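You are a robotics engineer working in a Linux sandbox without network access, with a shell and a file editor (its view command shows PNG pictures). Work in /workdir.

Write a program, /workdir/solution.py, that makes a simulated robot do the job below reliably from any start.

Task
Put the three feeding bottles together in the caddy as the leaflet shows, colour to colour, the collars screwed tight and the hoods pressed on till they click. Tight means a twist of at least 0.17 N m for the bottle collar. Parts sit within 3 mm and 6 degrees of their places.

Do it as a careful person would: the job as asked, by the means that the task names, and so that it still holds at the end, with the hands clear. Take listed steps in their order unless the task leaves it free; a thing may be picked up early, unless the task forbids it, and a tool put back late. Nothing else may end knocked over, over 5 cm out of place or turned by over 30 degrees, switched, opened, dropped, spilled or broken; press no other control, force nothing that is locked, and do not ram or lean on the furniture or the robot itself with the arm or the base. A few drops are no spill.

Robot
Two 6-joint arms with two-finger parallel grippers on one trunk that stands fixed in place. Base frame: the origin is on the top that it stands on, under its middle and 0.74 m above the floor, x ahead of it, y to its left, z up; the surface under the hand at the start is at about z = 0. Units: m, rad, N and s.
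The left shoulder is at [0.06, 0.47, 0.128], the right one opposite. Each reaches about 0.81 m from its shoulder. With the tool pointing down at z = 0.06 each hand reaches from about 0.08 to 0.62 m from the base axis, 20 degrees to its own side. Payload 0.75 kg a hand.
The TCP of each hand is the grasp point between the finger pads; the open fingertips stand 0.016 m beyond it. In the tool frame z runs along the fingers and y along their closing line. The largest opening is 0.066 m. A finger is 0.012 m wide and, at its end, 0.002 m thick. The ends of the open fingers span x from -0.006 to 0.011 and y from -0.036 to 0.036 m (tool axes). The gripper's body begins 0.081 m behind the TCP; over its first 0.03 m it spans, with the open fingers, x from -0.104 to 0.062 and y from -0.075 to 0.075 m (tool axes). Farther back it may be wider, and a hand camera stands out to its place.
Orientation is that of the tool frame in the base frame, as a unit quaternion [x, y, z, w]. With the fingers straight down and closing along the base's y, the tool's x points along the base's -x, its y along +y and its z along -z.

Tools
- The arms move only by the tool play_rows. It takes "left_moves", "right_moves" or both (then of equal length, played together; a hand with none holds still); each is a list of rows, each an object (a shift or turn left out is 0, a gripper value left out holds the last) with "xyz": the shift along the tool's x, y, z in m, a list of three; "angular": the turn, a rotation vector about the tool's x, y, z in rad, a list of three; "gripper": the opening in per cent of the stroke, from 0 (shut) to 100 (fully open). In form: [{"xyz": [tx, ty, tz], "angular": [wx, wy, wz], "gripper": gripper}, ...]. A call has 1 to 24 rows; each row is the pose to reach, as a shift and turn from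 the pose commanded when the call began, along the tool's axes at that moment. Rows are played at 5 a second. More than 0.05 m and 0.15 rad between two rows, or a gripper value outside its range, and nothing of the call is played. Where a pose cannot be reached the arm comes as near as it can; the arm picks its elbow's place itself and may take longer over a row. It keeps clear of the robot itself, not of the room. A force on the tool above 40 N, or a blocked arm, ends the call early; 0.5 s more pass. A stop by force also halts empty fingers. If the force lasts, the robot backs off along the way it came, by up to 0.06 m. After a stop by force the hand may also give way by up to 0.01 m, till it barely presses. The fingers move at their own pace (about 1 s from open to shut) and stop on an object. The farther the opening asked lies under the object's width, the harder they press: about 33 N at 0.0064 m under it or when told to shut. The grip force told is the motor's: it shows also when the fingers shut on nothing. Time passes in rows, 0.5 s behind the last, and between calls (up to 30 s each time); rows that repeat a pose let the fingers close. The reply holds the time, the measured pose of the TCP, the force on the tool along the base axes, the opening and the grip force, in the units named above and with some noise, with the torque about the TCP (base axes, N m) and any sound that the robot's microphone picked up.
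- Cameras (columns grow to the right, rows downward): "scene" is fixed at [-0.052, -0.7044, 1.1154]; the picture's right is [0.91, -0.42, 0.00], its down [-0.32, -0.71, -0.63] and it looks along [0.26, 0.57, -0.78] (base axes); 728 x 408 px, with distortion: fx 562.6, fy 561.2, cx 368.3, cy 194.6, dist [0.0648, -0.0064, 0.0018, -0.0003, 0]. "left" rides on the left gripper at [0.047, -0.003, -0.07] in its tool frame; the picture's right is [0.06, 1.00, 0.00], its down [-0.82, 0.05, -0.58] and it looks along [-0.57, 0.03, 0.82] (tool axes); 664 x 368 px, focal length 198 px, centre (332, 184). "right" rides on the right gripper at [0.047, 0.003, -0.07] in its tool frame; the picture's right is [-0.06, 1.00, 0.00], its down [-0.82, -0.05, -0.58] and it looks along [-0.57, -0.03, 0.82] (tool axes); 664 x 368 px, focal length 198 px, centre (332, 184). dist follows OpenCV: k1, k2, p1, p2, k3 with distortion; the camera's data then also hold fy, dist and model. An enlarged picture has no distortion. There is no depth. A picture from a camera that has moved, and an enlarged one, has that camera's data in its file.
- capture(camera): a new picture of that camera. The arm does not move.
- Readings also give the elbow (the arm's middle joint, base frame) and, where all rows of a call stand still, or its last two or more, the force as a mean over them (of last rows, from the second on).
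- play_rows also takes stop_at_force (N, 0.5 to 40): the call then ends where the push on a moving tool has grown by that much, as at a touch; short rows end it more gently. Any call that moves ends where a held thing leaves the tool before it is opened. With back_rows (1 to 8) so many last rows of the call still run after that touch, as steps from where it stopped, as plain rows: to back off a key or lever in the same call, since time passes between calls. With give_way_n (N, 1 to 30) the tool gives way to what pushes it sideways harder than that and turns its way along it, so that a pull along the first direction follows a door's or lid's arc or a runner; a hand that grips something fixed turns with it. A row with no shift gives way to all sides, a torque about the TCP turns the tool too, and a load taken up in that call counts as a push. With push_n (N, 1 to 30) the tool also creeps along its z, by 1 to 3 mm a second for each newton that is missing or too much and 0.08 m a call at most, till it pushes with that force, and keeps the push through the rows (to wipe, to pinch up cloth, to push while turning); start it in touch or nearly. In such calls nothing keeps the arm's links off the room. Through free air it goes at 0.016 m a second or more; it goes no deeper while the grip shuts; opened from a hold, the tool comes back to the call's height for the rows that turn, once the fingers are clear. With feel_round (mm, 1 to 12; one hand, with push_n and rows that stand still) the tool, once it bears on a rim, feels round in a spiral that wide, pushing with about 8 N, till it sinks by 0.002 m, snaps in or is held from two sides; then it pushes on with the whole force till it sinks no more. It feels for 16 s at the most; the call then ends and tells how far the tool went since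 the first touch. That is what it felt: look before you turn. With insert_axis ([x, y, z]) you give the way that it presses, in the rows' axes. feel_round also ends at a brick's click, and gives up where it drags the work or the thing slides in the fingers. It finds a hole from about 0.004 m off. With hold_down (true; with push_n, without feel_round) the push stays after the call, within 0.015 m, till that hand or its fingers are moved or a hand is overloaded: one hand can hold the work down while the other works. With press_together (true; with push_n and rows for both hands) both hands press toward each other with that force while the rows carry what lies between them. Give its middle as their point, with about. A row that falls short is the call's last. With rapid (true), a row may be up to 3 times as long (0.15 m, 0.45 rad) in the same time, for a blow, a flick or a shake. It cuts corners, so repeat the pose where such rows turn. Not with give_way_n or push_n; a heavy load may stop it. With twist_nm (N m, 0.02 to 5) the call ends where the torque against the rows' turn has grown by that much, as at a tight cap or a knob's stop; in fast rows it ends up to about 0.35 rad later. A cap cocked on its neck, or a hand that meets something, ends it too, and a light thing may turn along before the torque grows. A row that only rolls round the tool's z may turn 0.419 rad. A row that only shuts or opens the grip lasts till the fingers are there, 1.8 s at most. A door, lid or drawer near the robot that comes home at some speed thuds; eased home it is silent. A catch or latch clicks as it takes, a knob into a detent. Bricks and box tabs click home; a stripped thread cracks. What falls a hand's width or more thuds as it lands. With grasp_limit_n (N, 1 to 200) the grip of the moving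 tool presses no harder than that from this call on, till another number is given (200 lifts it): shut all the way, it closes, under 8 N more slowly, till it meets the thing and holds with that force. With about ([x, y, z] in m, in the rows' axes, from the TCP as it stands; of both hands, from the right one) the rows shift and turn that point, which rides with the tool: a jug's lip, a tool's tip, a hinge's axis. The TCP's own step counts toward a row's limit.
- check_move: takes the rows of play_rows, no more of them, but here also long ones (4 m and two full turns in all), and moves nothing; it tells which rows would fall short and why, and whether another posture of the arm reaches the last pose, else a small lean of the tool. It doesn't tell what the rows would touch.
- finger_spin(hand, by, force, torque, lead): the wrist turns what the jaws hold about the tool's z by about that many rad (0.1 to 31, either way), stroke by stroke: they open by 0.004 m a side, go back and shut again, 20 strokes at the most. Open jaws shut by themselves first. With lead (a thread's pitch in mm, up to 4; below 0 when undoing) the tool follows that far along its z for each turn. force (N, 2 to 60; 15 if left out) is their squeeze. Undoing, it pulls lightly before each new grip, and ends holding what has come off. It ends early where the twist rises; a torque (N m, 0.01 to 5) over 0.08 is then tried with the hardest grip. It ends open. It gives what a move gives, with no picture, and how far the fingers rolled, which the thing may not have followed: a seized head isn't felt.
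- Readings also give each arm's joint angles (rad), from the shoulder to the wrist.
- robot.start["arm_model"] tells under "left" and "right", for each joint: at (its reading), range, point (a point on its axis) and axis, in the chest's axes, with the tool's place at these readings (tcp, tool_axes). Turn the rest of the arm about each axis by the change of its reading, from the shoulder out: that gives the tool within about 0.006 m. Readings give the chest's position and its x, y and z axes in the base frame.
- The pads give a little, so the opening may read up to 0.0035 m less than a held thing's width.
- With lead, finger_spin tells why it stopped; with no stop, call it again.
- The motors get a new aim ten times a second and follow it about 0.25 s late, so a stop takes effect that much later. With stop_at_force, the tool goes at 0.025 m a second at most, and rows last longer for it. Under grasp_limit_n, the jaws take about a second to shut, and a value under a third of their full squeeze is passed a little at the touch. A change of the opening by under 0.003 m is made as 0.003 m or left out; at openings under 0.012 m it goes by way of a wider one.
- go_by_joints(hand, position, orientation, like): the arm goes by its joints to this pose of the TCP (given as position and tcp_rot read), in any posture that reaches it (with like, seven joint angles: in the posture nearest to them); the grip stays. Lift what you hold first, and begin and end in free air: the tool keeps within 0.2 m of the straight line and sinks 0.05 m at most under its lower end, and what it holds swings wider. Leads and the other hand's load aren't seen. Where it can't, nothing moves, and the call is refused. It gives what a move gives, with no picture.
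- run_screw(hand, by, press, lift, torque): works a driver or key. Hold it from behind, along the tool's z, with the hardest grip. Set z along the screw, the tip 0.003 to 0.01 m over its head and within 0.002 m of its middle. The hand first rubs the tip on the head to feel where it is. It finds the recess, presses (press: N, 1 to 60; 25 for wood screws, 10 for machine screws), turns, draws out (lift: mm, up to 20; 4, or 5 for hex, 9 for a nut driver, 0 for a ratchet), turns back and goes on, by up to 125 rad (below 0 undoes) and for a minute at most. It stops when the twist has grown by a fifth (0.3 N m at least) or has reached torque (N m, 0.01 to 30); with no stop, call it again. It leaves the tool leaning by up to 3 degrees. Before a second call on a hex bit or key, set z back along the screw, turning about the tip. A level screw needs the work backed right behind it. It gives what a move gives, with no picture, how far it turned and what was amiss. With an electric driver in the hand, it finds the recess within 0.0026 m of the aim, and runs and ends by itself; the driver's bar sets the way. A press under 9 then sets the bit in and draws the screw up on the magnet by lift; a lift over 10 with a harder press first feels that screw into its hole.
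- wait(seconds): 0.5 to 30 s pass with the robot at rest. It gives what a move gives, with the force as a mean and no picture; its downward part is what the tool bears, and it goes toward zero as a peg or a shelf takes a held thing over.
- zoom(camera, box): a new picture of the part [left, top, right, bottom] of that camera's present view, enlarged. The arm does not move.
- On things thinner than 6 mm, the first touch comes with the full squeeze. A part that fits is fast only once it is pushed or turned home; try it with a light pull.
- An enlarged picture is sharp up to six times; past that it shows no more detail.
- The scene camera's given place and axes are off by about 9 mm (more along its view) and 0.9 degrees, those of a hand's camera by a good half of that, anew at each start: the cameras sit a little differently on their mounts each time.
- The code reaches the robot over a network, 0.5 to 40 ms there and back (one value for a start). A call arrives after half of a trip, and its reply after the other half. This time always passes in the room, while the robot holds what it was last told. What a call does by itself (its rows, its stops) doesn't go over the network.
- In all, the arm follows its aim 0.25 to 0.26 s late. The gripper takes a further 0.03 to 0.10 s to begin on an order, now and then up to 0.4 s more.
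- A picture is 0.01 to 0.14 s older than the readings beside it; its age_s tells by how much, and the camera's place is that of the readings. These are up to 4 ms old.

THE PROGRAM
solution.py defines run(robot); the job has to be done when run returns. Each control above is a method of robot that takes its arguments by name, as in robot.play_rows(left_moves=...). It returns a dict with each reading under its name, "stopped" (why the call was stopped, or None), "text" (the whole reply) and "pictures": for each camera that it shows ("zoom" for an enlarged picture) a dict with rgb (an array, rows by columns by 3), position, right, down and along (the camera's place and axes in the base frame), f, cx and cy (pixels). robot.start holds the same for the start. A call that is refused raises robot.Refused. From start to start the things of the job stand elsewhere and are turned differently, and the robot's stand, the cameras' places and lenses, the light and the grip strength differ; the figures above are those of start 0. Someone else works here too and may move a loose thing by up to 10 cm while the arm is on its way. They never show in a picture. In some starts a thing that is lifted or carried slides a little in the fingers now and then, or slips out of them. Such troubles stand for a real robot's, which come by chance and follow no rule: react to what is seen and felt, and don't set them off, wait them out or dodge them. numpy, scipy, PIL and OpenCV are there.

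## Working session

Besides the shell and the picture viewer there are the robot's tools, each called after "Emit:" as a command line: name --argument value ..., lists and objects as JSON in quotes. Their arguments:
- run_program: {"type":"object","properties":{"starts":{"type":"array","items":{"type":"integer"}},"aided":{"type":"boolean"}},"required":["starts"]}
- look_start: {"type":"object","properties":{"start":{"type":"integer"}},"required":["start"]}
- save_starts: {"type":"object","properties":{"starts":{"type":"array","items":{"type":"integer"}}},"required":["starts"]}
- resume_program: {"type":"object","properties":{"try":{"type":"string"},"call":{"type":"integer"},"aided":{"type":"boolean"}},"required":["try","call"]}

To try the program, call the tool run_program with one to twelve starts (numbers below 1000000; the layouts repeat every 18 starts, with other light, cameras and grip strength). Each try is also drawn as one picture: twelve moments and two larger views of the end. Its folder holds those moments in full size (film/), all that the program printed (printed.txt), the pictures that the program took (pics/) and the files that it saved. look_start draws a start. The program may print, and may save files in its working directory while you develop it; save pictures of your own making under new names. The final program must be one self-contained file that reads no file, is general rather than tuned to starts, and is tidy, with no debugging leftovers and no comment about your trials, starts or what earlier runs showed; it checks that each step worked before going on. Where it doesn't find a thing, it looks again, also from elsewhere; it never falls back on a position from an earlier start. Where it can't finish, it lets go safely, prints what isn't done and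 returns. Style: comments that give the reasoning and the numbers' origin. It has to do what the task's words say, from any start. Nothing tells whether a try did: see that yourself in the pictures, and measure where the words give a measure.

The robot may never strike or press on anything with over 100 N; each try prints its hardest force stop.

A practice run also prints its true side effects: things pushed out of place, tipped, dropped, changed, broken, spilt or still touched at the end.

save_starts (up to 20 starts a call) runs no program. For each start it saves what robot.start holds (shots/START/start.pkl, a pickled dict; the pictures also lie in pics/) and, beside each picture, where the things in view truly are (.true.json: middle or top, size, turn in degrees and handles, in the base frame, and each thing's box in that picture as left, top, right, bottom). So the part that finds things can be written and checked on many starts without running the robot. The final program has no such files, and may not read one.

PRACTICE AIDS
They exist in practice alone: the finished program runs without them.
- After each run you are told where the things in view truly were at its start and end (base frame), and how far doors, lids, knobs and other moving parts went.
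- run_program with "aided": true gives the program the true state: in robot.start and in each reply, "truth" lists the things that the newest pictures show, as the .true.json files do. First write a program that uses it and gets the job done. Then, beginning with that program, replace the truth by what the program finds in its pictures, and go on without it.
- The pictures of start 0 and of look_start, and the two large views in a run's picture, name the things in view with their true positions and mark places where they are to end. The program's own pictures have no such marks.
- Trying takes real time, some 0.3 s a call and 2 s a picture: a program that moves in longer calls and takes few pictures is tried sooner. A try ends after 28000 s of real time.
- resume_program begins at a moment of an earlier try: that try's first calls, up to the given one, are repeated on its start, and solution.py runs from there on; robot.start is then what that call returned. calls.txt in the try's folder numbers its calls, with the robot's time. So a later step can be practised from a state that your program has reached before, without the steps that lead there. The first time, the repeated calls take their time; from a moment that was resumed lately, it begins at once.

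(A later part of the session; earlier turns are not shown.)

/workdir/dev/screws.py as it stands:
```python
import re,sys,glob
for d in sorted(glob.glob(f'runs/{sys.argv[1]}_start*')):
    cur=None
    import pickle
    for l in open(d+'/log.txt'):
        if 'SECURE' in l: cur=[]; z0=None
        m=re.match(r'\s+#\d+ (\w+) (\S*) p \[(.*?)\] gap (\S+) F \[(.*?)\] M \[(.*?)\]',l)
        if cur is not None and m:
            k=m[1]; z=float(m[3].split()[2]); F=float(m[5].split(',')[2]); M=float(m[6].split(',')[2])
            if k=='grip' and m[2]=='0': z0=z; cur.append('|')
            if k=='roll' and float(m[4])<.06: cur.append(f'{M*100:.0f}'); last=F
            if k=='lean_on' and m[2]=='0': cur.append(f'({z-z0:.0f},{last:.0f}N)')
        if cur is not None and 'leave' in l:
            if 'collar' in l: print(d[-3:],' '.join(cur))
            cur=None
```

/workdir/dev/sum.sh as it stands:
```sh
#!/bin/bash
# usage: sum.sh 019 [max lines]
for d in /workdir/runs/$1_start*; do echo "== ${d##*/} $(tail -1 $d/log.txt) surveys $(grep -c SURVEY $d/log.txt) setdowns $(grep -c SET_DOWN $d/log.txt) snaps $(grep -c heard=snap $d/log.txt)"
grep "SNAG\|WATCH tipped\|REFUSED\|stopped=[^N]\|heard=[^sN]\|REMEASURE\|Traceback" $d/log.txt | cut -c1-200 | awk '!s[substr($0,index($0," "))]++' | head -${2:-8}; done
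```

```bash
cd /workdir; cat dev/dry.py dev/dry_events.py; cat /tmp/dry4.log | head -30 | cut -c1-200; ls /tmp/dry* -d
```

```text
# Dry run: an ideal kinematic robot with flat-shaded pictures, to catch slips in the logic.
import sys,os,pickle,time,glob,numpy as np,cv2
np.set_printoptions(suppress=True,linewidth=220,precision=4)
code=''.join(open(f).read() for f in sorted(glob.glob('/workdir/src/[a-z]_*.py'))+['/workdir/dev/rec.py','/workdir/dev/wrap.py'])
seed=int(sys.argv[1]); TR=pickle.load(open('/workdir/truth18.pkl','rb'))[seed%18]; START=pickle.load(open(f'/workdir/shots/{seed%18}/start.pkl','rb'))
os.makedirs(f'/tmp/dry{seed}',exist_ok=True); os.chdir(f'/tmp/dry{seed}'); open('sol.py','w').write(code); exec(compile(code,'sol.py','exec'))
RGB={'green':(50,150,70),'orange':(210,100,30),'purple':(120,50,160),'blue':(90,170,230)}
class Dry:
    class Refused(Exception): pass
    def __init__(s):
        s.start=START; s.t=0; s.things=[]; n={}; s.q={}; s.cmd={}; s.gap={h:.066 for h in HANDS}; s.held={h:None for h in HANDS}; s.mount={}; s.turn={}; s.calls=0; s.heard=None; s.mz=0; s.events=[]
        for t in TR:
            k=t['name'].split()[-1]; c=np.r_[t['centre'][:2],0]
            if k=='caddy': a=np.radians(t['yaw']); s.things+=[Thing('ring',COLOURS[i+1],c+i*.095*np.array([np.cos(a),np.sin(a),0])) for i in(-1,0,1)]
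            else: n[k]=n.get(k,-1)+1; s.things.append(Thing(k,'blue' if k=='vent' else 'orange' if k=='teat' else COLOURS[n[k]],c))
        for h in HANDS:
            s.q[h]=np.delete(START[h+'_joint angles'],2)*MIRROR[h]; s.cmd[h]=tcp,ax=chain(h,s.q[h])[:2]; e,v=World.told_pose(START['pictures'][h]); s.mount[h]=(e-tcp)@ax,ax.T@v
    def reply(s,stopped=None):
        r=dict(text='',stopped=stopped,clock=round(s.t,1),pictures={},heard=s.heard); s.heard=None
        for h in HANDS: r.update({h+'_joint angles':np.insert(s.q[h]*MIRROR[h],2,0).tolist(),h+'_finger_gap':s.gap[h],h+'_moment':[0,0,s.mz],h+'_wrist_force':[0,0,0],h+'_position':chain(h,s.q[h])[0].tolist()})
        return r
    def floor(s,t):
        near=[o for o in s.things if o is not t and np.linalg.norm((o.foot-t.foot)[:2])<.01 and o.foot[2]<t.foot[2]+.02]
        if not near: return None
        return HANDLING[t.kind].seat if t.kind!='collar' else max(.109-s.turn.get(t,0)*.003/6.28,.105)
    def lowest(s,t):
        p=t.solid; return min((t.foot[2]+p[:,1]*t.frame[2,2]-p[:,0]*np.hypot(*t.frame[2,:2])))
    def move(s,h,tcp,ax):
        qc=joints_for(h,tcp,ax); q0=s.q[h].copy(); m,w=friction_band(q0); m,w=friction_band(np.clip(q0,qc-m-w,qc-m+w)); q=np.clip(q0,qc-m-w,qc-m+w)
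        if s.held[h]:
            t,l=s.held[h]; p,a=chain(h,q)[:2]; c=l.out_of(p,a); t.foot,t.frame=c.foot,c.frame; z=s.floor(t); pen=(z-t.foot[2]) if z else -s.lowest(t)
            if pen>0:
                q=joints_for(h,p+UP*pen,a); t.foot=t.foot+UP*pen
                if t.kind=='hood' and pen>.01 and z: s.heard='snap'
                if t.kind=='collar' and z: s.turn[t]=s.turn.get(t,0)+q[5]-q0[5]; s.mz=.35 if s.turn[t]>9 else .08
        s.q[h]=q
    def play_rows(s,left_moves=None,right_moves=None,**k):
        h='left' if left_moves else 'right'; rows=left_moves or right_moves; o,a=s.cmd[h]; last=(np.zeros(3),np.eye(3)); assert len(rows)<=24; s.calls+=1
        for r in rows:
            x,R=np.array(r.get('xyz',[0,0,0.])),turned(r.get('angular',[0,0,0])); w=Rotation.from_matrix(last[1].T@R).as_rotvec()
            if np.linalg.norm(x-last[0])>.05 or np.linalg.norm(w)>(.419 if np.linalg.norm(w[:2])<1e-9 and np.linalg.norm(x-last[0])<1e-9 else .15): raise s.Refused('row steps farther than a row can')
            last=x,R; s.cmd[h]=o+a@x,a@R; s.move(h,*s.cmd[h]); s.t+=.2
            if 'gripper' in r: s.fingers(h,r['gripper']*.00066)
            for e in s.events:
                if e(s,h): s.t+=.5; return s.reply('what it held left the tool')
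        s.t+=.5; return s.reply()
    def fingers(s,h,g):
        tcp,ax=chain(h,s.q[h])[:2]
        if s.held[h]:
            if g>s.gap[h]+.002:
                t=s.held[h][0]; s.held[h]=None; s.gap[h]=g; z=s.floor(t); u=t.frame[:,2]
                if u[2]>.85: t.frame=np.eye(3); t.foot[2]=z or 0
                else:
                    tl=min(FALLEN[t.kind],key=lambda a:abs(a-np.degrees(np.arccos(u[2])))); t.frame=about_z(np.arctan2(u[1],u[0]))@about_y(np.radians(tl)); t.foot[2]-=s.lowest(t)
            return
        s.gap[h]=g
        c=[t for t in s.things if t.kind!='ring' and t.blocks(tcp+ax[:,2]*.012-ax[:,1]*.03,ax[:,1][None],far=.06)[0] and g<HANDLING[t.kind].width]
        if c:
            t=max(c,key=lambda t:(t.radius,t.foot[2])); l=t.within(tcp,ax); l.foot[1]-=l.middle()[1]; s.held[h]=t,l; s.gap[h]=HANDLING[t.kind].width-.002
    def wait(s,seconds): s.t+=seconds; return s.reply()
    def go_by_joints(s,hand,position,orientation,like=None):
        s.cmd[hand]=np.array(position),Rotation.from_quat(orientation).as_matrix(); s.move(hand,*s.cmd[hand]); return s.reply()
    def draw(s,eye,view,f,W,H):
        im=np.full((H,W,3),128,np.float32); rays=np.dstack([(np.arange(W)[None]+.5-W/2)/f+np.zeros((H,1)),(np.arange(H)[:,None]+.5-H/2)/f+np.zeros((1,W)),np.ones((H,W))])@view.T
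        n=np.array([-LEAFLET_SLOPE[1],0,LEAFLET_SLOPE[0]]); o=np.array([.64,.12,0]); t=((o-eye)@n)/(rays@n); P=eye+rays*t[...,None]; im[(t>0)&(abs(P[...,1]-.12)<.18)&(P[...,2]>0)&(P[...,2]<.266)]=200
        for t in sorted(s.things,key=lambda t:(-round(np.linalg.norm((t.foot-eye)[:2]),2),t.foot[2])):
            c=(t.foot+t.frame[:,2]*t.height/2-eye)@view
            if c[2]<.02: continue
            d=rays@(view@c)/np.linalg.norm(rays,axis=2)/np.linalg.norm(c); m=d>np.sqrt(max(1-(t.size/np.linalg.norm(c))**2,0)); r=rays[m]
            if not len(r): continue
            hit=t.blocks(eye,r,coloured=True); col=np.tile(np.float32(RGB[t.colour]),(len(r),1))
            if t.kind=='bottle':
                inv=np.linalg.inv(t.frame); e=inv@(eye-t.foot); st=r@inv.T; a=(st[:,:2]**2).sum(1); b=st[:,:2]@e[:2]; tt=(-b-np.sqrt(np.maximum(b*b-a*(e[:2]@e[:2]-.0261**2),0)))/a; z=e[2]+tt*st[:,2]; hit&=(z>.0687)&(z<.0826)
            if t.kind=='collar':
                inv=np.linalg.inv(t.frame); e=inv@(eye-t.foot); st=r@inv.T; z=.0258 if e[2]>.013 else 0; p=e+st*((z-e[2])/st[:,2:]); hole=np.hypot(p[:,0],p[:,1])<(.0145 if z else .02); col[hole]*=.5
            v=im[m]; v[hit]=col[hit]; im[m]=v
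        im=cv2.GaussianBlur(im,(0,0),.6).astype(np.uint8); s.npic=getattr(s,'npic',0)+1; cv2.imwrite(f'p{s.npic:03d}.png',im[...,::-1])
        return dict(rgb=im,position=eye,right=view[:,0],down=view[:,1],along=view[:,2],f=f,cx=W/2,cy=H/2)
    def capture(s,camera):
        tcp,ax=chain(camera,s.q[camera])[:2]; p,t=s.mount[camera]; return dict(pictures={camera:s.draw(tcp+ax@p,ax@t,198,664,368)})
    def zoom(s,camera,box):
        p=START['pictures'][camera]; e,v=World.told_pose(p); d=v@np.array([((box[0]+box[2])/2-p['cx'])/p['f'],((box[1]+box[3])/2-p['cy'])/p['f'],1]); d/=np.linalg.norm(d); r=np.cross(v[:,1],d); r/=np.linalg.norm(r)
        return dict(pictures={'zoom':s.draw(e,np.c_[r,np.cross(d,r),d],p['f']*min(728/(box[2]-box[0]),408/(box[3]-box[1])),728,408)})
D=Dry()
if len(sys.argv)>2: exec(open('/workdir/dev/dry_events.py').read())
run(D)
print('t',round(D.t),'calls',D.calls,'pics',D.npic,'cpu',round(time.process_time()))
for r in D.things[:3]: print(r,[f'{t}{((t.foot-r.foot)*1e3).round(0)}' for t in D.things[3:] if np.linalg.norm((t.foot-r.foot)[:2])<.02])
rng=np.random.default_rng(seed); done=set()
def drop(s,h):
    if not s.held[h]: return
    t,l=s.held[h]
    if t.foot[2]>.14 and t.kind not in done and t.frame[2,2]>.9:
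        done.add(t.kind); s.held[h]=None; s.gap[h]=0; s.heard='thud'
        t.frame=about_z(rng.uniform(0,6.3))@about_y(np.radians(rng.choice(FALLEN[t.kind]))); t.foot[2]-=s.lowest(t)
        while 1:
            t.foot[:2]=rng.uniform([.15,-.4],[.5,.4]); c=t.foot+t.frame[:,2]*t.height/2
            if all(np.linalg.norm((o.foot-c)[:2])>o.radius+t.size+.003 for o in s.things if o is not t): break
        say('DROPPED',_pose(t)); return True
def slide(s,h):
    if not s.held[h]: return
    t,l=s.held[h]
    if t.foot[2]>.14 and t.kind in done and ('s',t.kind) not in done and t.frame[2,2]>.99 and rng.random()<.05:
        done.add(('s',t.kind)); l.foot=l.foot-.006*l.frame[:,2]; say('SLID',t)
D.events=[drop,slide]
trying again: the move ended early: what it held left the tool
trying again: the green bottle has slid in the fingers
trying again: the purple bottle is not where it lay
trying again: the purple bottle is out of reach
trying again: the purple bottle is not where it stood
trying again: the purple bottle is not where it stood
trying again: the purple bottle is out of reach
trying again: the move ended early: what it held left the tool
trying again: the move ended early: what it held left the tool
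trying again: the teat has slid in the fingers
trying again: the move ended early: what it held left the tool
trying again: the move ended early: what it held left the tool
not done on the purple bottle: bottle, vent, teat, collar, hood
t 1152 calls 548 pics 265 cpu 371
green ring ['green bottle[-1.  1.  5.]', 'vent[-2.  1. 97.]', 'teat[ -2.   1. 124.]', 'green collar[ -5.   6. 105.]', 'green hood[-13.  13.   0.]']
orange ring ['vent[-1.  1. 97.]', 'teat[ -1.   1. 124.]', 'orange bottle[-1.  1.  5.]', 'orange collar[ -3.   7. 105.]', 'orange hood[ -8.  13. 120.]']
purple ring []
/tmp/dry0
/tmp/dry3
/tmp/dry3.log
/tmp/dry4
/tmp/dry4.log
```

```bash
cd /tmp; grep -n "DROPPED\|SLID\|SNAG\|STAND_UP\|way_\|MOVE_ASIDE\|release\|SURVEY" dry4/log.txt | sed -n 1,50p | cut -c1-190; echo; grep -n "collar" dry3/log.txt | grep "DROPPED\|SLID\|SNAG\|STAND_UP\|way_\|MOVE_ASIDE\|release\|SURVEY\|TAKE\|SECURE" | cut -c1-190 | head -40
```

```text
1:#0 t=0 SURVEY
29:DROPPED purple bottle[244 344 56] tilt 180 head -20
31:#44 SNAG in put: the move ended early: what it held left the tool
33:#45 t=56.1 SURVEY
66:  #93 release at [300.0 154.0 5.3]
77:SLID green bottle
78:#106 SNAG in look: the green bottle has slid in the fingers
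80:  #107 way_down upright lean 0.25 -> [0.306 0.065 0.074 0.000 0.250] at [365 490 74]
82:  #114 release at [365.0 490.0 6.1]
97:  #133 release at [303.1 249.2 5.2]
101:#136 t=167.2 STAND_UP purple bottle[0.244 0.344 0.112]
102:  #136 way_across purple bottle[244 344 56] tilt 180 head -63 -> left [0.220 -0.630 0.057 1.101 0.900]
104:#139 SNAG in stand_up: the purple bottle is not where it lay
106:#141 t=173.9 SURVEY
127:#172 t=219.1 MOVE_ASIDE purple bottle[0.221 0.309 0.000] inf
128:#172 SNAG in advance: the purple bottle is out of reach
131:#174 SNAG in take: the purple bottle is not where it stood
132:#174 t=222.6 SURVEY
155:#207 SNAG in take: the purple bottle is not where it stood
156:#207 t=263.1 SURVEY
177:#238 t=303.3 MOVE_ASIDE purple bottle[0.221 0.309 0.000] inf
178:#238 SNAG in advance: the purple bottle is out of reach
186:DROPPED vent[260 -107 18] tilt 90 head -30
188:#246 SNAG in put: the move ended early: what it held left the tool
190:#247 t=314.7 SURVEY
221:  #294 release at [302.7 249.3 101.0]
235:  #311 release at [299.9 154.3 101.0]
246:DROPPED teat[460 72 11] tilt 113 head 176
248:#322 SNAG in put: the move ended early: what it held left the tool
250:#323 t=405.6 SURVEY
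279:SLID teat
280:#369 SNAG in look: the teat has slid in the fingers
282:  #371 way_down upright lean 0.25 -> [0.305 0.016 0.023 0.000 0.250] at [365 475 23]
284:  #378 release at [365.0 475.0 6.1]
297:  #394 release at [302.7 249.2 128.5]
311:  #410 release at [299.9 154.2 128.3]
315:#413 t=522.3 MOVE_ASIDE green collar[0.338 -0.120 -0.000] 3.291948864356785
323:DROPPED green collar[464 -109 13] tilt 180 head 103
325:#422 SNAG in set_down: the move ended early: what it held left the tool
327:#423 t=539.4 SURVEY
348:#457 t=583.4 MOVE_ASIDE orange collar[0.558 -0.112 -0.000] inf
356:  #465 way_down upright lean 0.25 -> [0.413 1.376 0.021 0.000 0.250] at [140 -65 21]
358:  #472 release at [140.0 -65.0 0.0]
371:  #492 release at [299.9 154.1 109.0]
409:#534 t=696.6 STAND_UP green collar[0.464 -0.109 0.026]
410:  #534 way_across green collar[464 -109 13] tilt 180 head 18 -> right [0.539 0.717 0.025 1.162 0.900]
412:  #539 way_across green collar[464 -109 13] tilt 180 head -65 -> right [0.540 0.716 0.025 1.293 0.900]
415:  #546 way_down upright lean -2.24 -> [0.304 0.301 0.032 -1.000 -0.671] at [350 -380 32]
417:  #554 release at [350.9 -380.8 26.1]
420:#557 t=740.4 STAND_UP green collar[0.351 -0.381 0.026]

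337:#473 t=650.5 TAKE right purple collar[0.281 -0.213 -0.000] [0.34 0.86 0.02 0.00 0.25]
344:DROPPED purple collar[388 -105 13] tilt 180 head -105
369:#517 t=713.6 TAKE right purple collar[0.390 -0.100 -0.000] [0.50 0.84 0.02 0.00 0.25]
387:#543 SNAG in secure: the fingers did not get the purple collar
389:#545 t=755.4 TAKE left green collar[0.226 -0.109 -0.000] [0.60 -1.29 0.02 0.00 0.25]
396:SLID green collar
397:#556 SNAG in look: the green collar has slid in the fingers
404:#567 t=790.2 TAKE left green collar[0.170 0.190 0.000] [0.30 -1.20 0.02 0.00 0.25]
452:#623 t=862.2 MOVE_ASIDE orange collar[0.575 -0.266 -0.000] 4.105762292470246
453:#623 t=862.2 TAKE right orange collar[0.575 -0.266 -0.000] [0.55 0.38 0.02 0.00 0.25]
465:#643 t=894.3 TAKE left orange collar[0.140 0.040 0.000] [0.44 -1.39 0.02 0.00 0.25]
```

Emit:
run_program --starts '[38,39,40,41,42,43,44,45,46,47,48,49]' --aided true

```text
start 38: the program ran to its end; ended at 728 s after 454 calls; force stops 0; side effects: none; picture: runs/021_start38/film.png
truly, at the start (base frame, m): bottle caddy middle [0.244, -0.027, 0.017], turned -82.0 degrees; vented feeding bottle middle [0.44, 0.489, 0.056], turned 92.0 degrees; bottle vent middle [0.202, 0.315, 0.016], turned 62.0 degrees; bottle teat middle [0.442, -0.138, 0.019], turned 178.0 degrees; vented feeding bottle middle [0.447, 0.142, 0.056], turned -101.0 degrees; bottle vent middle [0.359, 0.26, 0.016], turned -118.0 degrees; bottle teat middle [0.512, 0.241, 0.019], turned 16.0 degrees; vented feeding bottle middle [0.377, 0.363, 0.056], turned 126.0 degrees; bottle vent middle [0.226, 0.431, 0.016], turned -121.0 degrees; bottle teat middle [0.223, 0.208, 0.019], turned 156.0 degrees; bottle collar middle [0.447, -0.038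, 0.013], turned 117.0 degrees; bottle hood middle [0.306, 0.186, 0.025], turned 171.0 degrees; bottle collar middle [0.316, -0.263, 0.013], turned -127.0 degrees; bottle hood middle [0.471, -0.297, 0.025], turned 136.0 degrees; bottle collar middle [0.508, 0.06, 0.013], turned -171.0 degrees; bottle hood middle [0.542, -0.134, 0.025], turned 96.0 degrees
truly, at the end (base frame, m): bottle caddy middle [0.243, -0.026, 0.017], turned -82.0 degrees; vented feeding bottle middle [0.23, 0.068, 0.061], turned -17.0 degrees; bottle vent middle [0.242, -0.027, 0.113], turned 1.0 degrees; bottle teat middle [0.256, -0.122, 0.143], turned 159.0 degrees; vented feeding bottle middle [0.242, -0.026, 0.061], turned -170.0 degrees; bottle vent middle [0.256, -0.121, 0.113], turned 168.0 degrees; bottle teat middle [0.23, 0.069, 0.143], turned -62.0 degrees; vented feeding bottle middle [0.256, -0.121, 0.061], turned 35.0 degrees; bottle vent middle [0.23, 0.069, 0.113], turned 148.0 degrees; bottle teat middle [0.242, -0.027, 0.143], turned 107.0 degrees; bottle collar middle [0.23, 0.068, 0.118], turned -88.0 degrees; bottle hood middle [0.23, 0.068, 0.145], turned 153.0 degrees; bottle collar middle [0.242, -0.026, 0.118], turned 42.0 degrees; bottle hood middle [0.242, -0.026, 0.145], turned -179.0 degrees; bottle collar middle [0.256, -0.121, 0.118], turned -17.0 degrees; bottle hood middle [0.256, -0.121, 0.145], turned 122.0 degrees

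start 39: the program ran to its end; ended at 811 s after 504 calls; force stops 0; side effects: none; picture: runs/021_start39/film.png
truly, at the start (base frame, m): bottle caddy middle [0.335, 0.119, 0.017], turned -92.0 degrees; vented feeding bottle middle [0.462, 0.265, 0.056], turned -21.0 degrees; bottle vent middle [0.317, 0.334, 0.016], turned 54.0 degrees; bottle teat middle [0.522, 0.378, 0.019], turned 7.0 degrees; vented feeding bottle middle [0.343, 0.5, 0.056], turned -119.0 degrees; bottle vent middle [0.268, 0.614, 0.016], turned 112.0 degrees; bottle teat middle [0.209, 0.146, 0.019], turned -78.0 degrees; vented feeding bottle middle [0.48, 0.124, 0.056], turned 163.0 degrees; bottle vent middle [0.165, 0.243, 0.016], turned 80.0 degrees; bottle teat middle [0.432, -0.125, 0.019], turned 67.0 degrees; bottle collar middle [0.226, -0.109, 0.013], turned 19.0 degrees; bottle hood middle [0.475, -0.008, 0.025], turned 31.0 degrees; bottle collar middle [0.575, -0.266, 0.013], turned 73.0 degrees; bottle hood middle [0.254, -0.319, 0.025], turned -97.0 degrees; bottle collar middle [0.281, -0.213, 0.013], turned -134.0 degrees; bottle hood middle [0.529, -0.129, 0.025], turned 4.0 degrees
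truly, at the end (base frame, m): bottle caddy middle [0.335, 0.119, 0.017], turned -92.0 degrees; vented feeding bottle middle [0.338, 0.215, 0.061], turned -76.0 degrees; bottle teat middle [0.337, 0.215, 0.143], turned -64.0 degrees; vented feeding bottle middle [0.336, 0.12, 0.061], turned -170.0 degrees; bottle vent middle [0.337, 0.215, 0.113], turned -2.0 degrees; bottle teat middle [0.335, 0.12, 0.143], turned -103.0 degrees; vented feeding bottle middle [0.332, 0.024, 0.061], turned 104.0 degrees; bottle vent middle [0.332, 0.024, 0.113], turned 49.0 degrees; bottle teat middle [0.332, 0.024, 0.143], turned 50.0 degrees; bottle collar middle [0.338, 0.215, 0.118], turned -169.0 degrees; bottle hood middle [0.338, 0.215, 0.145], turned 38.0 degrees; bottle collar middle [0.336, 0.12, 0.118], turned -46.0 degrees; bottle hood middle [0.336, 0.12, 0.145], turned -25.0 degrees; bottle collar middle [0.332, 0.024, 0.118], turned 18.0 degrees; bottle hood middle [0.332, 0.024, 0.145], turned 28.0 degrees

start 40: the program ran to its end; ended at 826 s after 506 calls; force stops 0; side effects: none; picture: runs/021_start40/film.png
truly, at the start (base frame, m): bottle caddy middle [0.301, 0.153, 0.017], turned -92.0 degrees; vented feeding bottle middle [0.428, 0.073, 0.056], turned 63.0 degrees; bottle vent middle [0.328, 0.377, 0.016], turned 156.0 degrees; bottle teat middle [0.413, -0.009, 0.019], turned 139.0 degrees; vented feeding bottle middle [0.139, 0.337, 0.056], turned -2.0 degrees; bottle vent middle [0.494, 0.451, 0.016], turned 7.0 degrees; bottle teat middle [0.186, -0.032, 0.019], turned 173.0 degrees; vented feeding bottle middle [0.299, 0.542, 0.056], turned -41.0 degrees; bottle vent middle [0.435, 0.298, 0.016], turned 143.0 degrees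; bottle teat middle [0.184, 0.129, 0.019], turned 55.0 degrees; bottle collar middle [0.338, -0.12, 0.013], turned -158.0 degrees; bottle hood middle [0.099, 0.05, 0.025], turned -35.0 degrees; bottle collar middle [0.558, -0.112, 0.013], turned -169.0 degrees; bottle hood middle [0.484, -0.285, 0.025], turned 106.0 degrees; bottle collar middle [0.389, -0.241, 0.013], turned 91.0 degrees; bottle hood middle [0.207, -0.267, 0.025], turned 154.0 degrees
truly, at the end (base frame, m): bottle caddy middle [0.3, 0.153, 0.017], turned -92.0 degrees; vented feeding bottle middle [0.303, 0.248, 0.061], turned 38.0 degrees; bottle vent middle [0.299, 0.153, 0.113], turned 93.0 degrees; bottle teat middle [0.299, 0.153, 0.143], turned 124.0 degrees; vented feeding bottle middle [0.299, 0.153, 0.061], turned -21.0 degrees; bottle vent middle [0.303, 0.247, 0.113], turned -62.0 degrees; bottle teat middle [0.296, 0.058, 0.143], turned 153.0 degrees; vented feeding bottle middle [0.297, 0.058, 0.061], turned -162.0 degrees; bottle vent middle [0.296, 0.058, 0.113], turned 64.0 degrees; bottle collar middle [0.303, 0.248, 0.118], turned 14.0 degrees; bottle hood middle [0.303, 0.248, 0.145], turned 18.0 degrees; bottle collar middle [0.299, 0.153, 0.118], turned -2.0 degrees; bottle hood middle [0.299, 0.153, 0.145], turned -168.0 degrees; bottle collar middle [0.297, 0.058, 0.118], turned -103.0 degrees; bottle hood middle [0.297, 0.058, 0.145], turned 166.0 degrees
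trying again: the fingers did not get the vent

start 41: the program ran to its end; ended at 727 s after 458 calls; force stops 0; side effects: none; picture: runs/021_start41/film.png
truly, at the start (base frame, m): bottle caddy middle [0.215, -0.027, 0.017], turned 172.0 degrees; vented feeding bottle middle [0.511, 0.327, 0.056], turned 169.0 degrees; bottle vent middle [0.493, 0.194, 0.016], turned -171.0 degrees; bottle teat middle [0.388, 0.226, 0.019], turned -27.0 degrees; vented feeding bottle middle [0.335, 0.49, 0.056], turned -151.0 degrees; bottle vent middle [0.155, 0.267, 0.016], turned 125.0 degrees; bottle teat middle [0.259, 0.142, 0.019], turned -73.0 degrees; vented feeding bottle middle [0.157, 0.093, 0.056], turned -134.0 degrees; bottle vent middle [0.427, 0.397, 0.016], turned -30.0 degrees; bottle teat middle [0.543, 0.014, 0.019], turned 132.0 degrees; bottle collar middle [0.214, -0.203, 0.013], turned -148.0 degrees; bottle hood middle [0.306, -0.186, 0.025], turned 10.0 degrees; bottle collar middle [0.429, -0.325, 0.013], turned -94.0 degrees; bottle hood middle [0.674, -0.264, 0.025], turned -176.0 degrees; bottle collar middle [0.431, -0.1, 0.013], turned -129.0 degrees; bottle hood middle [0.46, 0.043, 0.025], turned -42.0 degrees
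truly, at the end (base frame, m): bottle caddy middle [0.215, -0.028, 0.017], turned 172.0 degrees; vented feeding bottle middle [0.309, -0.041, 0.061], turned 85.0 degrees; bottle teat middle [0.12, -0.014, 0.143], turned -152.0 degrees; vented feeding bottle middle [0.215, -0.029, 0.061], turned 92.0 degrees; bottle vent middle [0.214, -0.029, 0.113], turned 80.0 degrees; bottle teat middle [0.215, -0.029, 0.143], turned -128.0 degrees; vented feeding bottle middle [0.121, -0.014, 0.061], turned -95.0 degrees; bottle vent middle [0.12, -0.014, 0.113], turned 177.0 degrees; bottle teat middle [0.309, -0.042, 0.143], turned 95.0 degrees; bottle collar middle [0.309, -0.041, 0.118], turned -4.0 degrees; bottle hood middle [0.309, -0.041, 0.145], turned 21.0 degrees; bottle collar middle [0.215, -0.029, 0.118], turned 97.0 degrees; bottle hood middle [0.215, -0.029, 0.145], turned -123.0 degrees; bottle collar middle [0.121, -0.014, 0.118], turned 77.0 degrees; bottle hood middle [0.121, -0.014, 0.145], turned -123.0 degrees

start 42: the program ran to its end; ended at 799 s after 503 calls; force stops 0; side effects: none; picture: runs/021_start42/film.png
truly, at the start (base frame, m): bottle caddy middle [0.329, -0.007, 0.017], turned 90.0 degrees; vented feeding bottle middle [0.213, 0.12, 0.056], turned 110.0 degrees; bottle vent middle [0.303, 0.185, 0.016], turned -88.0 degrees; bottle teat middle [0.472, 0.207, 0.019], turned 171.0 degrees; vented feeding bottle middle [0.124, 0.085, 0.056], turned 37.0 degrees; bottle vent middle [0.296, 0.372, 0.016], turned 59.0 degrees; bottle teat middle [0.436, -0.024, 0.019], turned -39.0 degrees; vented feeding bottle middle [0.439, 0.1, 0.056], turned -35.0 degrees; bottle vent middle [0.418, 0.49, 0.016], turned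 -83.0 degrees; bottle teat middle [0.519, -0.092, 0.019], turned -67.0 degrees; bottle collar middle [0.198, -0.301, 0.013], turned 121.0 degrees; bottle hood middle [0.462, -0.248, 0.025], turned -4.0 degrees; bottle collar middle [0.175, -0.122, 0.013], turned 66.0 degrees; bottle hood middle [0.469, -0.479, 0.025], turned -137.0 degrees; bottle collar middle [0.466, -0.366, 0.013], turned 120.0 degrees; bottle hood middle [0.583, -0.206, 0.025], turned -166.0 degrees
truly, at the end (base frame, m): bottle caddy middle [0.329, -0.007, 0.017], turned 90.0 degrees; vented feeding bottle middle [0.328, -0.102, 0.061], turned 54.0 degrees; bottle teat middle [0.329, 0.087, 0.143], turned 107.0 degrees; vented feeding bottle middle [0.328, -0.008, 0.061], turned 15.0 degrees; vented feeding bottle middle [0.329, 0.088, 0.061], turned -86.0 degrees; bottle collar middle [0.328, -0.102, 0.118], turned -89.0 degrees; bottle hood middle [0.328, -0.102, 0.145], turned 21.0 degrees; bottle collar middle [0.328, -0.008, 0.118], turned -168.0 degrees; bottle hood middle [0.328, -0.008, 0.145], turned -76.0 degrees; bottle collar middle [0.329, 0.088, 0.118], turned -64.0 degrees; bottle hood middle [0.329, 0.088, 0.145], turned -139.0 degrees
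trying again: the purple hood does not show in the fingers

start 43: the program ran to its end; ended at 801 s after 481 calls; force stops 0; side effects: none; picture: runs/021_start43/film.png
truly, at the start (base frame, m): bottle caddy middle [0.32, 0.105, 0.017], turned -94.0 degrees; vented feeding bottle middle [0.158, 0.039, 0.056], turned 134.0 degrees; bottle vent middle [0.421, 0.493, 0.016], turned -105.0 degrees; bottle teat middle [0.426, -0.107, 0.019], turned 113.0 degrees; vented feeding bottle middle [0.231, 0.347, 0.056], turned -71.0 degrees; bottle vent middle [0.349, 0.318, 0.016], turned -17.0 degrees; bottle teat middle [0.518, 0.174, 0.019], turned -31.0 degrees; vented feeding bottle middle [0.329, 0.548, 0.056], turned -18.0 degrees; bottle vent middle [0.466, 0.27, 0.016], turned 108.0 degrees; bottle teat middle [0.451, 0.134, 0.019], turned 124.0 degrees; bottle collar middle [0.313, -0.141, 0.013], turned -73.0 degrees; bottle hood middle [0.427, 0.054, 0.025], turned 15.0 degrees; bottle collar middle [0.226, -0.282, 0.013], turned 89.0 degrees; bottle hood middle [0.54, -0.193, 0.025], turned 11.0 degrees; bottle collar middle [0.555, -0.289, 0.013], turned -112.0 degrees; bottle hood middle [0.427, -0.264, 0.025], turned -82.0 degrees
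truly, at the end (base frame, m): bottle caddy middle [0.32, 0.106, 0.017], turned -94.0 degrees; vented feeding bottle middle [0.326, 0.201, 0.061], turned 131.0 degrees; bottle vent middle [0.326, 0.201, 0.113], turned 171.0 degrees; bottle teat middle [0.313, 0.011, 0.143], turned 93.0 degrees; vented feeding bottle middle [0.32, 0.106, 0.061], turned -129.0 degrees; bottle vent middle [0.32, 0.107, 0.113], turned -84.0 degrees; bottle teat middle [0.326, 0.201, 0.143], turned -78.0 degrees; vented feeding bottle middle [0.313, 0.011, 0.061], turned -139.0 degrees; bottle vent middle [0.313, 0.011, 0.113], turned 34.0 degrees; bottle teat middle [0.32, 0.107, 0.143], turned 69.0 degrees; bottle collar middle [0.326, 0.201, 0.118], turned 83.0 degrees; bottle hood middle [0.326, 0.201, 0.145], turned 76.0 degrees; bottle collar middle [0.32, 0.106, 0.118], turned -115.0 degrees; bottle hood middle [0.32, 0.106, 0.145], turned 97.0 degrees; bottle collar middle [0.313, 0.011, 0.118], turned 69.0 degrees; bottle hood middle [0.313, 0.011, 0.145], turned -53.0 degrees
trying again: the purple hood is not where it stood

start 44: the program ran to its end; ended at 873 s after 537 calls; force stops 0; side effects: none; picture: runs/021_start44/film.png
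truly, at the start (base frame, m): bottle caddy middle [0.312, 0.107, 0.017], turned -92.0 degrees; vented feeding bottle middle [0.457, 0.296, 0.056], turned 67.0 degrees; bottle vent middle [0.448, 0.185, 0.016], turned 4.0 degrees; bottle teat middle [0.368, 0.355, 0.019], turned 61.0 degrees; vented feeding bottle middle [0.249, 0.345, 0.056], turned -159.0 degrees; bottle vent middle [0.214, 0.441, 0.016], turned -114.0 degrees; bottle teat middle [0.449, -0.004, 0.019], turned -133.0 degrees; vented feeding bottle middle [0.186, 0.058, 0.056], turned 175.0 degrees; bottle vent middle [0.322, 0.478, 0.016], turned 47.0 degrees; bottle teat middle [0.2, -0.157, 0.019], turned 58.0 degrees; bottle collar middle [0.541, -0.156, 0.013], turned 10.0 degrees; bottle hood middle [0.411, -0.087, 0.025], turned -93.0 degrees; bottle collar middle [0.47, -0.261, 0.013], turned -108.0 degrees; bottle hood middle [0.162, -0.068, 0.025], turned -147.0 degrees; bottle collar middle [0.475, 0.105, 0.013], turned 7.0 degrees; bottle hood middle [0.353, -0.209, 0.025], turned -96.0 degrees
truly, at the end (base frame, m): bottle caddy middle [0.311, 0.107, 0.017], turned -92.0 degrees; vented feeding bottle middle [0.314, 0.202, 0.061], turned 10.0 degrees; bottle vent middle [0.309, 0.012, 0.113], turned -48.0 degrees; bottle teat middle [0.314, 0.202, 0.143], turned -2.0 degrees; vented feeding bottle middle [0.311, 0.107, 0.061], turned 138.0 degrees; bottle vent middle [0.31, 0.107, 0.113], turned 161.0 degrees; bottle teat middle [0.31, 0.108, 0.143], turned -173.0 degrees; vented feeding bottle middle [0.309, 0.012, 0.061], turned 161.0 degrees; bottle vent middle [0.314, 0.202, 0.113], turned -35.0 degrees; bottle teat middle [0.31, 0.012, 0.143], turned 27.0 degrees; bottle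 collar middle [0.314, 0.202, 0.118], turned -111.0 degrees; bottle hood middle [0.314, 0.202, 0.145], turned -18.0 degrees; bottle collar middle [0.311, 0.107, 0.118], turned 60.0 degrees; bottle hood middle [0.311, 0.107, 0.145], turned -123.0 degrees; bottle collar middle [0.309, 0.012, 0.118], turned 140.0 degrees; bottle hood middle [0.309, 0.012, 0.145], turned -76.0 degrees
trying again: the move ended early: out of reach
trying again: the move ended early: out of reach

start 45: the program ran to its end; ended at 865 s after 533 calls; force stops 0; side effects: none; picture: runs/021_start45/film.png
truly, at the start (base frame, m): bottle caddy middle [0.336, 0.164, 0.017], turned -103.0 degrees; vented feeding bottle middle [0.366, 0.398, 0.056], turned -85.0 degrees; bottle vent middle [0.435, 0.541, 0.016], turned 127.0 degrees; bottle teat middle [0.514, 0.182, 0.019], turned 74.0 degrees; vented feeding bottle middle [0.285, 0.45, 0.056], turned -96.0 degrees; bottle vent middle [0.437, 0.355, 0.016], turned 75.0 degrees; bottle teat middle [0.393, -0.063, 0.019], turned -101.0 degrees; vented feeding bottle middle [0.189, 0.211, 0.056], turned 86.0 degrees; bottle vent middle [0.352, 0.595, 0.016], turned 44.0 degrees; bottle teat middle [0.444, -0.175, 0.019], turned -160.0 degrees; bottle collar middle [0.323, -0.151, 0.013], turned -166.0 degrees; bottle hood middle [0.57, -0.149, 0.025], turned -6.0 degrees; bottle collar middle [0.473, 0.051, 0.013], turned -175.0 degrees; bottle hood middle [0.252, -0.289, 0.025], turned 0.0 degrees; bottle collar middle [0.28, -0.049, 0.013], turned -150.0 degrees; bottle hood middle [0.181, 0.012, 0.025], turned -135.0 degrees
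truly, at the end (base frame, m): bottle caddy middle [0.335, 0.165, 0.017], turned -103.0 degrees; vented feeding bottle middle [0.356, 0.258, 0.061], turned -152.0 degrees; bottle vent middle [0.335, 0.166, 0.113], turned 27.0 degrees; bottle teat middle [0.356, 0.257, 0.143], turned 32.0 degrees; vented feeding bottle middle [0.335, 0.165, 0.061], turned 179.0 degrees; bottle vent middle [0.312, 0.073, 0.113], turned -9.0 degrees; bottle teat middle [0.335, 0.166, 0.143], turned -134.0 degrees; vented feeding bottle middle [0.312, 0.073, 0.061], turned 85.0 degrees; bottle vent middle [0.356, 0.258, 0.113], turned -55.0 degrees; bottle teat middle [0.312, 0.073, 0.143], turned -174.0 degrees; bottle collar middle [0.356, 0.258, 0.118], turned 9.0 degrees; bottle hood middle [0.356, 0.258, 0.145], turned 122.0 degrees; bottle collar middle [0.335, 0.165, 0.118], turned -28.0 degrees; bottle hood middle [0.335, 0.165, 0.145], turned 57.0 degrees; bottle collar middle [0.312, 0.073, 0.118], turned -9.0 degrees; bottle hood middle [0.312, 0.073, 0.145], turned -118.0 degrees
trying again: the green bottle has slid in the fingers

start 46: the program ran to its end; ended at 758 s after 487 calls; force stops 1, the hardest at 40 N; side effects: none; picture: runs/021_start46/film.png
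truly, at the start (base frame, m): bottle caddy middle [0.333, -0.007, 0.017], turned -82.0 degrees; vented feeding bottle middle [0.198, 0.422, 0.056], turned 164.0 degrees; bottle vent middle [0.382, 0.216, 0.016], turned -3.0 degrees; bottle teat middle [0.257, 0.284, 0.019], turned -22.0 degrees; vented feeding bottle middle [0.145, 0.079, 0.056], turned 120.0 degrees; bottle vent middle [0.472, 0.317, 0.016], turned 112.0 degrees; vented feeding bottle middle [0.183, -0.05, 0.056], turned -61.0 degrees; bottle vent middle [0.464, 0.106, 0.016], turned -9.0 degrees; bottle teat middle [0.507, 0.222, 0.019], turned 86.0 degrees; bottle collar middle [0.449, -0.302, 0.013], turned -58.0 degrees; bottle hood middle [0.438, -0.21, 0.025], turned 52.0 degrees; bottle collar middle [0.183, -0.261, 0.013], turned 19.0 degrees; bottle hood middle [0.48, -0.402, 0.025], turned -136.0 degrees; bottle collar middle [0.465, -0.025, 0.013], turned -5.0 degrees; bottle hood middle [0.355, -0.227, 0.025], turned 174.0 degrees; bottle leaflet middle [0.655, -0.005, 0.133], turned -91.0 degrees
truly, at the end (base frame, m): bottle caddy middle [0.332, -0.007, 0.017], turned -82.0 degrees; vented feeding bottle middle [0.32, 0.087, 0.061], turned 86.0 degrees; bottle vent middle [0.332, -0.008, 0.113], turned -132.0 degrees; bottle teat middle [0.32, 0.087, 0.143], turned -81.0 degrees; vented feeding bottle middle [0.333, -0.007, 0.061], turned 29.0 degrees; bottle vent middle [0.32, 0.087, 0.113], turned 39.0 degrees; bottle teat middle [0.346, -0.102, 0.143], turned -82.0 degrees; vented feeding bottle middle [0.345, -0.101, 0.061], turned -114.0 degrees; bottle vent middle [0.345, -0.102, 0.113], turned -52.0 degrees; bottle teat middle [0.332, -0.008, 0.143], turned -53.0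 degrees; bottle collar middle [0.32, 0.087, 0.118], turned 90.0 degrees; bottle hood middle [0.32, 0.087, 0.145], turned 58.0 degrees; bottle collar middle [0.333, -0.007, 0.118], turned 91.0 degrees; bottle hood middle [0.333, -0.007, 0.145], turned -85.0 degrees; bottle collar middle [0.345, -0.101, 0.118], turned 136.0 degrees; bottle hood middle [0.345, -0.101, 0.145], turned -173.0 degrees
trying again: the fingers did not get the teat
trying again: the move ended early: stopped in row 1 (right hand): the force on the tool passed its limit at 40 N (the readings are from after the stop); the commanded pose is now the measured one

start 47: the program ran to its end; ended at 759 s after 491 calls; force stops 0; side effects: none; picture: runs/021_start47/film.png
truly, at the start (base frame, m): bottle caddy middle [0.348, -0.007, 0.017], turned -88.0 degrees; vented feeding bottle middle [0.178, 0.211, 0.056], turned -7.0 degrees; bottle vent middle [0.505, 0.193, 0.016], turned 28.0 degrees; bottle teat middle [0.412, 0.208, 0.019], turned 153.0 degrees; vented feeding bottle middle [0.237, 0.41, 0.056], turned -100.0 degrees; bottle vent middle [0.288, 0.326, 0.016], turned 87.0 degrees; bottle teat middle [0.543, -0.109, 0.019], turned -57.0 degrees; vented feeding bottle middle [0.223, 0.064, 0.056], turned -130.0 degrees; bottle vent middle [0.512, 0.355, 0.016], turned -76.0 degrees; bottle teat middle [0.494, 0.091, 0.019], turned 102.0 degrees; bottle collar middle [0.408, -0.217, 0.013], turned 88.0 degrees; bottle hood middle [0.159, -0.186, 0.025], turned -115.0 degrees; bottle collar middle [0.475, -0.118, 0.013], turned -89.0 degrees; bottle hood middle [0.484, -0.459, 0.025], turned 161.0 degrees; bottle collar middle [0.247, -0.317, 0.013],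 turned 165.0 degrees; bottle hood middle [0.539, -0.256, 0.025], turned -112.0 degrees
truly, at the end (base frame, m): bottle caddy middle [0.348, -0.006, 0.017], turned -88.0 degrees; vented feeding bottle middle [0.344, 0.089, 0.061], turned -34.0 degrees; bottle vent middle [0.352, -0.101, 0.113], turned -38.0 degrees; bottle teat middle [0.343, 0.089, 0.143], turned 98.0 degrees; vented feeding bottle middle [0.347, -0.006, 0.061], turned 179.0 degrees; bottle vent middle [0.347, -0.007, 0.113], turned 19.0 degrees; bottle teat middle [0.352, -0.1, 0.143], turned -74.0 degrees; vented feeding bottle middle [0.352, -0.101, 0.061], turned 171.0 degrees; bottle vent middle [0.343, 0.09, 0.113], turned -151.0 degrees; bottle teat middle [0.347, -0.007, 0.143], turned 44.0 degrees; bottle collar middle [0.344, 0.089, 0.118], turned -115.0 degrees; bottle hood middle [0.344, 0.089, 0.145], turned -87.0 degrees; bottle collar middle [0.347, -0.006, 0.118], turned 44.0 degrees; bottle hood middle [0.347, -0.006, 0.145], turned -142.0 degrees; bottle collar middle [0.352, -0.101, 0.118], turned -43.0 degrees; bottle hood middle [0.352, -0.101, 0.145], turned -85.0 degrees
trying again: the fingers did not get the orange collar

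start 48: the program ran to its end; ended at 878 s after 546 calls; force stops 1, the hardest at 40 N; side effects: none; picture: runs/021_start48/film.png
truly, at the start (base frame, m): bottle caddy middle [0.352, 0.119, 0.017], turned -90.0 degrees; vented feeding bottle middle [0.232, 0.1, 0.056], turned 160.0 degrees; bottle vent middle [0.386, 0.327, 0.016], turned -6.0 degrees; bottle teat middle [0.539, 0.267, 0.019], turned 146.0 degrees; vented feeding bottle middle [0.486, 0.542, 0.056], turned 123.0 degrees; bottle vent middle [0.444, 0.448, 0.016], turned -6.0 degrees; bottle teat middle [0.557, -0.221, 0.019], turned -131.0 degrees; vented feeding bottle middle [0.458, 0.227, 0.056], turned -174.0 degrees; bottle vent middle [0.38, 0.391, 0.016], turned -150.0 degrees; bottle teat middle [0.515, 0.009, 0.019], turned 126.0 degrees; bottle collar middle [0.279, -0.26, 0.013], turned -141.0 degrees; bottle hood middle [0.525, -0.063, 0.025], turned -99.0 degrees; bottle collar middle [0.469, 0.089, 0.013], turned 151.0 degrees; bottle hood middle [0.64, -0.331, 0.025], turned 138.0 degrees; bottle collar middle [0.483, -0.156, 0.013], turned -78.0 degrees; bottle hood middle [0.232, -0.077, 0.025], turned 140.0 degrees
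truly, at the end (base frame, m): bottle caddy middle [0.352, 0.12, 0.017], turned -90.0 degrees; vented feeding bottle middle [0.352, 0.215, 0.061], turned 151.0 degrees; bottle vent middle [0.352, 0.025, 0.113], turned -156.0 degrees; bottle teat middle [0.352, 0.215, 0.143], turned 97.0 degrees; vented feeding bottle middle [0.352, 0.12, 0.061], turned 58.0 degrees; bottle vent middle [0.352, 0.215, 0.113], turned -72.0 degrees; vented feeding bottle middle [0.352, 0.025, 0.061], turned 42.0 degrees; bottle vent middle [0.351, 0.12, 0.113], turned 159.0 degrees; bottle teat middle [0.351, 0.12, 0.143], turned 82.0 degrees; bottle collar middle [0.352, 0.215, 0.118], turned 93.0 degrees; bottle hood middle [0.352, 0.215, 0.145], turned -9.0 degrees; bottle collar middle [0.352, 0.12, 0.118], turned -64.0 degrees; bottle hood middle [0.352, 0.12, 0.145], turned -113.0 degrees; bottle collar middle [0.352, 0.025, 0.118], turned 5.0 degrees; bottle hood middle [0.352, 0.025, 0.145], turned 136.0 degrees
trying again: the move ended early: stopped in row 1 (left hand): the force on the tool passed its limit at 40 N (the readings are from after the stop); the commanded pose is now the measured one

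start 49: the program ran to its end; ended at 815 s after 500 calls; force stops 0; side effects: none; picture: runs/021_start49/film.png
truly, at the start (base frame, m): bottle caddy middle [0.229, 0.026, 0.017], turned 1.0 degrees; vented feeding bottle middle [0.34, 0.246, 0.056], turned 175.0 degrees; bottle vent middle [0.248, 0.247, 0.016], turned 69.0 degrees; bottle teat middle [0.456, 0.25, 0.019], turned 19.0 degrees; vented feeding bottle middle [0.483, 0.071, 0.056], turned -173.0 degrees; bottle vent middle [0.289, 0.484, 0.016], turned -21.0 degrees; bottle teat middle [0.254, -0.132, 0.019], turned -50.0 degrees; vented feeding bottle middle [0.131, 0.196, 0.056], turned 155.0 degrees; bottle vent middle [0.446, 0.351, 0.016], turned 5.0 degrees; bottle teat middle [0.448, -0.134, 0.019], turned -3.0 degrees; bottle collar middle [0.393, -0.315, 0.013], turned 52.0 degrees; bottle hood middle [0.436, -0.01, 0.025], turned 88.0 degrees; bottle collar middle [0.389, -0.224, 0.013], turned 101.0 degrees; bottle hood middle [0.287, -0.383, 0.025], turned 91.0 degrees; bottle collar middle [0.267, -0.22, 0.013], turned 83.0 degrees; bottle hood middle [0.457, -0.423, 0.025], turned -137.0 degrees
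truly, at the end (base frame, m): bottle caddy middle [0.229, 0.027, 0.017], turned 1.0 degrees; vented feeding bottle middle [0.134, 0.027, 0.061], turned 96.0 degrees; bottle vent middle [0.134, 0.026, 0.113], turned 3.0 degrees; bottle teat middle [0.324, 0.028, 0.143], turned -47.0 degrees; vented feeding bottle middle [0.23, 0.027, 0.061], turned 122.0 degrees; bottle vent middle [0.324, 0.028, 0.113], turned -125.0 degrees; bottle teat middle [0.229, 0.027, 0.143], turned -65.0 degrees; vented feeding bottle middle [0.325, 0.028, 0.061], turned 140.0 degrees; bottle vent middle [0.23, 0.027, 0.113], turned -76.0 degrees; bottle teat middle [0.134, 0.026, 0.143], turned 1.0 degrees; bottle collar middle [0.134, 0.027, 0.118], turned -97.0 degrees; bottle hood middle [0.134, 0.027, 0.145], turned 114.0 degrees; bottle collar middle [0.23, 0.027, 0.118], turned -74.0 degrees; bottle hood middle [0.23, 0.027, 0.145], turned 147.0 degrees; bottle collar middle [0.325, 0.028, 0.118], turned -105.0 degrees; bottle hood middle [0.325, 0.028, 0.145], turned -58.0 degrees
trying again: the purple hood does not show in the fingers
trying again: the green hood has slid in the fingers
```

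```bash
cd /workdir; dev/sum.sh 021 8; python dev/screws.py 021 | cut -c1-220
```

```text
== 021_start38 END 454 calls 727.8 s; real 1723 cpu 76 surveys 1 setdowns 0 snaps 3
== 021_start39 END 504 calls 810.7 s; real 1881 cpu 86 surveys 1 setdowns 2 snaps 3
== 021_start40 END 506 calls 825.8 s; real 1921 cpu 99 surveys 1 setdowns 2 snaps 3
#122 SNAG in take: the fingers did not get the vent
== 021_start41 END 458 calls 727.0 s; real 1752 cpu 77 surveys 1 setdowns 0 snaps 3
== 021_start42 END 503 calls 799.1 s; real 1906 cpu 96 surveys 2 setdowns 0 snaps 3
#440 SNAG in measure_load: the purple hood does not show in the fingers
== 021_start43 END 481 calls 801.1 s; real 1833 cpu 90 surveys 1 setdowns 1 snaps 3
#387 SNAG in take: the purple hood is not where it stood
== 021_start44 END 537 calls 872.9 s; real 1983 cpu 102 surveys 1 setdowns 2 snaps 3
#135 SNAG in take: the move ended early: out of reach
== 021_start45 END 533 calls 865.3 s; real 2034 cpu 104 surveys 1 setdowns 3 snaps 3
#64 SNAG in look: the green bottle has slid in the fingers
== 021_start46 END 487 calls 758.1 s; real 1751 cpu 85 surveys 1 setdowns 0 snaps 3
#163 SNAG in take: the fingers did not get the teat
#269 play_rows t=430.4 stopped=stopped in row 1 (right hand): the force on the tool passed its limit at 40 N (the readings are from after the stop); the commanded pose is now the measured one heard=No
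#269 SNAG in roll: the move ended early: stopped in row 1 (right hand): the force on the tool passed its limit at 40 N (the readings are from after the stop); the commanded pose is now the measured on
== 021_start47 END 491 calls 759.1 s; real 1869 cpu 80 surveys 1 setdowns 0 snaps 3
#326 SNAG in secure: the fingers did not get the orange collar
== 021_start48 END 546 calls 878.3 s; real 2017 cpu 94 surveys 1 setdowns 3 snaps 3
#263 play_rows t=419.8 stopped=stopped in row 1 (left hand): the force on the tool passed its limit at 40 N (the readings are from after the stop); the commanded pose is now the measured one heard=Non
#263 SNAG in roll: the move ended early: stopped in row 1 (left hand): the force on the tool passed its limit at 40 N (the readings are from after the stop); the commanded pose is now the measured one
== 021_start49 END 500 calls 815.2 s; real 2013 cpu 94 surveys 1 setdowns 1 snaps 3
#425 SNAG in measure_load: the purple hood does not show in the fingers
#463 SNAG in look: the green hood has slid in the fingersTraceback (most recent call last):
  File "/workdir/dev/screws.py", line 12, in <module>
    if k=='lean_on' and m[2]=='0': cur.append(f'({z-z0:.0f},{last:.0f}N)')
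                                                  ~^~~
TypeError: unsupported operand type(s) for -: 'float' and 'NoneType'
```

```bash
cd /workdir; cat dev/screws.py; sed -n '/#25[0-9] .*SECURE/,/#300 /p' runs/021_start46/log.txt | cut -c1-170 | head -60
```

```text
import re,sys,glob
for d in sorted(glob.glob(f'runs/{sys.argv[1]}_start*')):
    cur=None
    import pickle
    for l in open(d+'/log.txt'):
        if 'SECURE' in l: cur=[]; z0=None
        m=re.match(r'\s+#\d+ (\w+) (\S*) p \[(.*?)\] gap (\S+) F \[(.*?)\] M \[(.*?)\]',l)
        if cur is not None and m:
            k=m[1]; z=float(m[3].split()[2]); F=float(m[5].split(',')[2]); M=float(m[6].split(',')[2])
            if k=='grip' and m[2]=='0': z0=z; cur.append('|')
            if k=='roll' and float(m[4])<.06: cur.append(f'{M*100:.0f}'); last=F
            if k=='lean_on' and m[2]=='0': cur.append(f'({z-z0:.0f},{last:.0f}N)')
        if cur is not None and 'leave' in l:
            if 'collar' in l: print(d[-3:],' '.join(cur))
            cur=None
```

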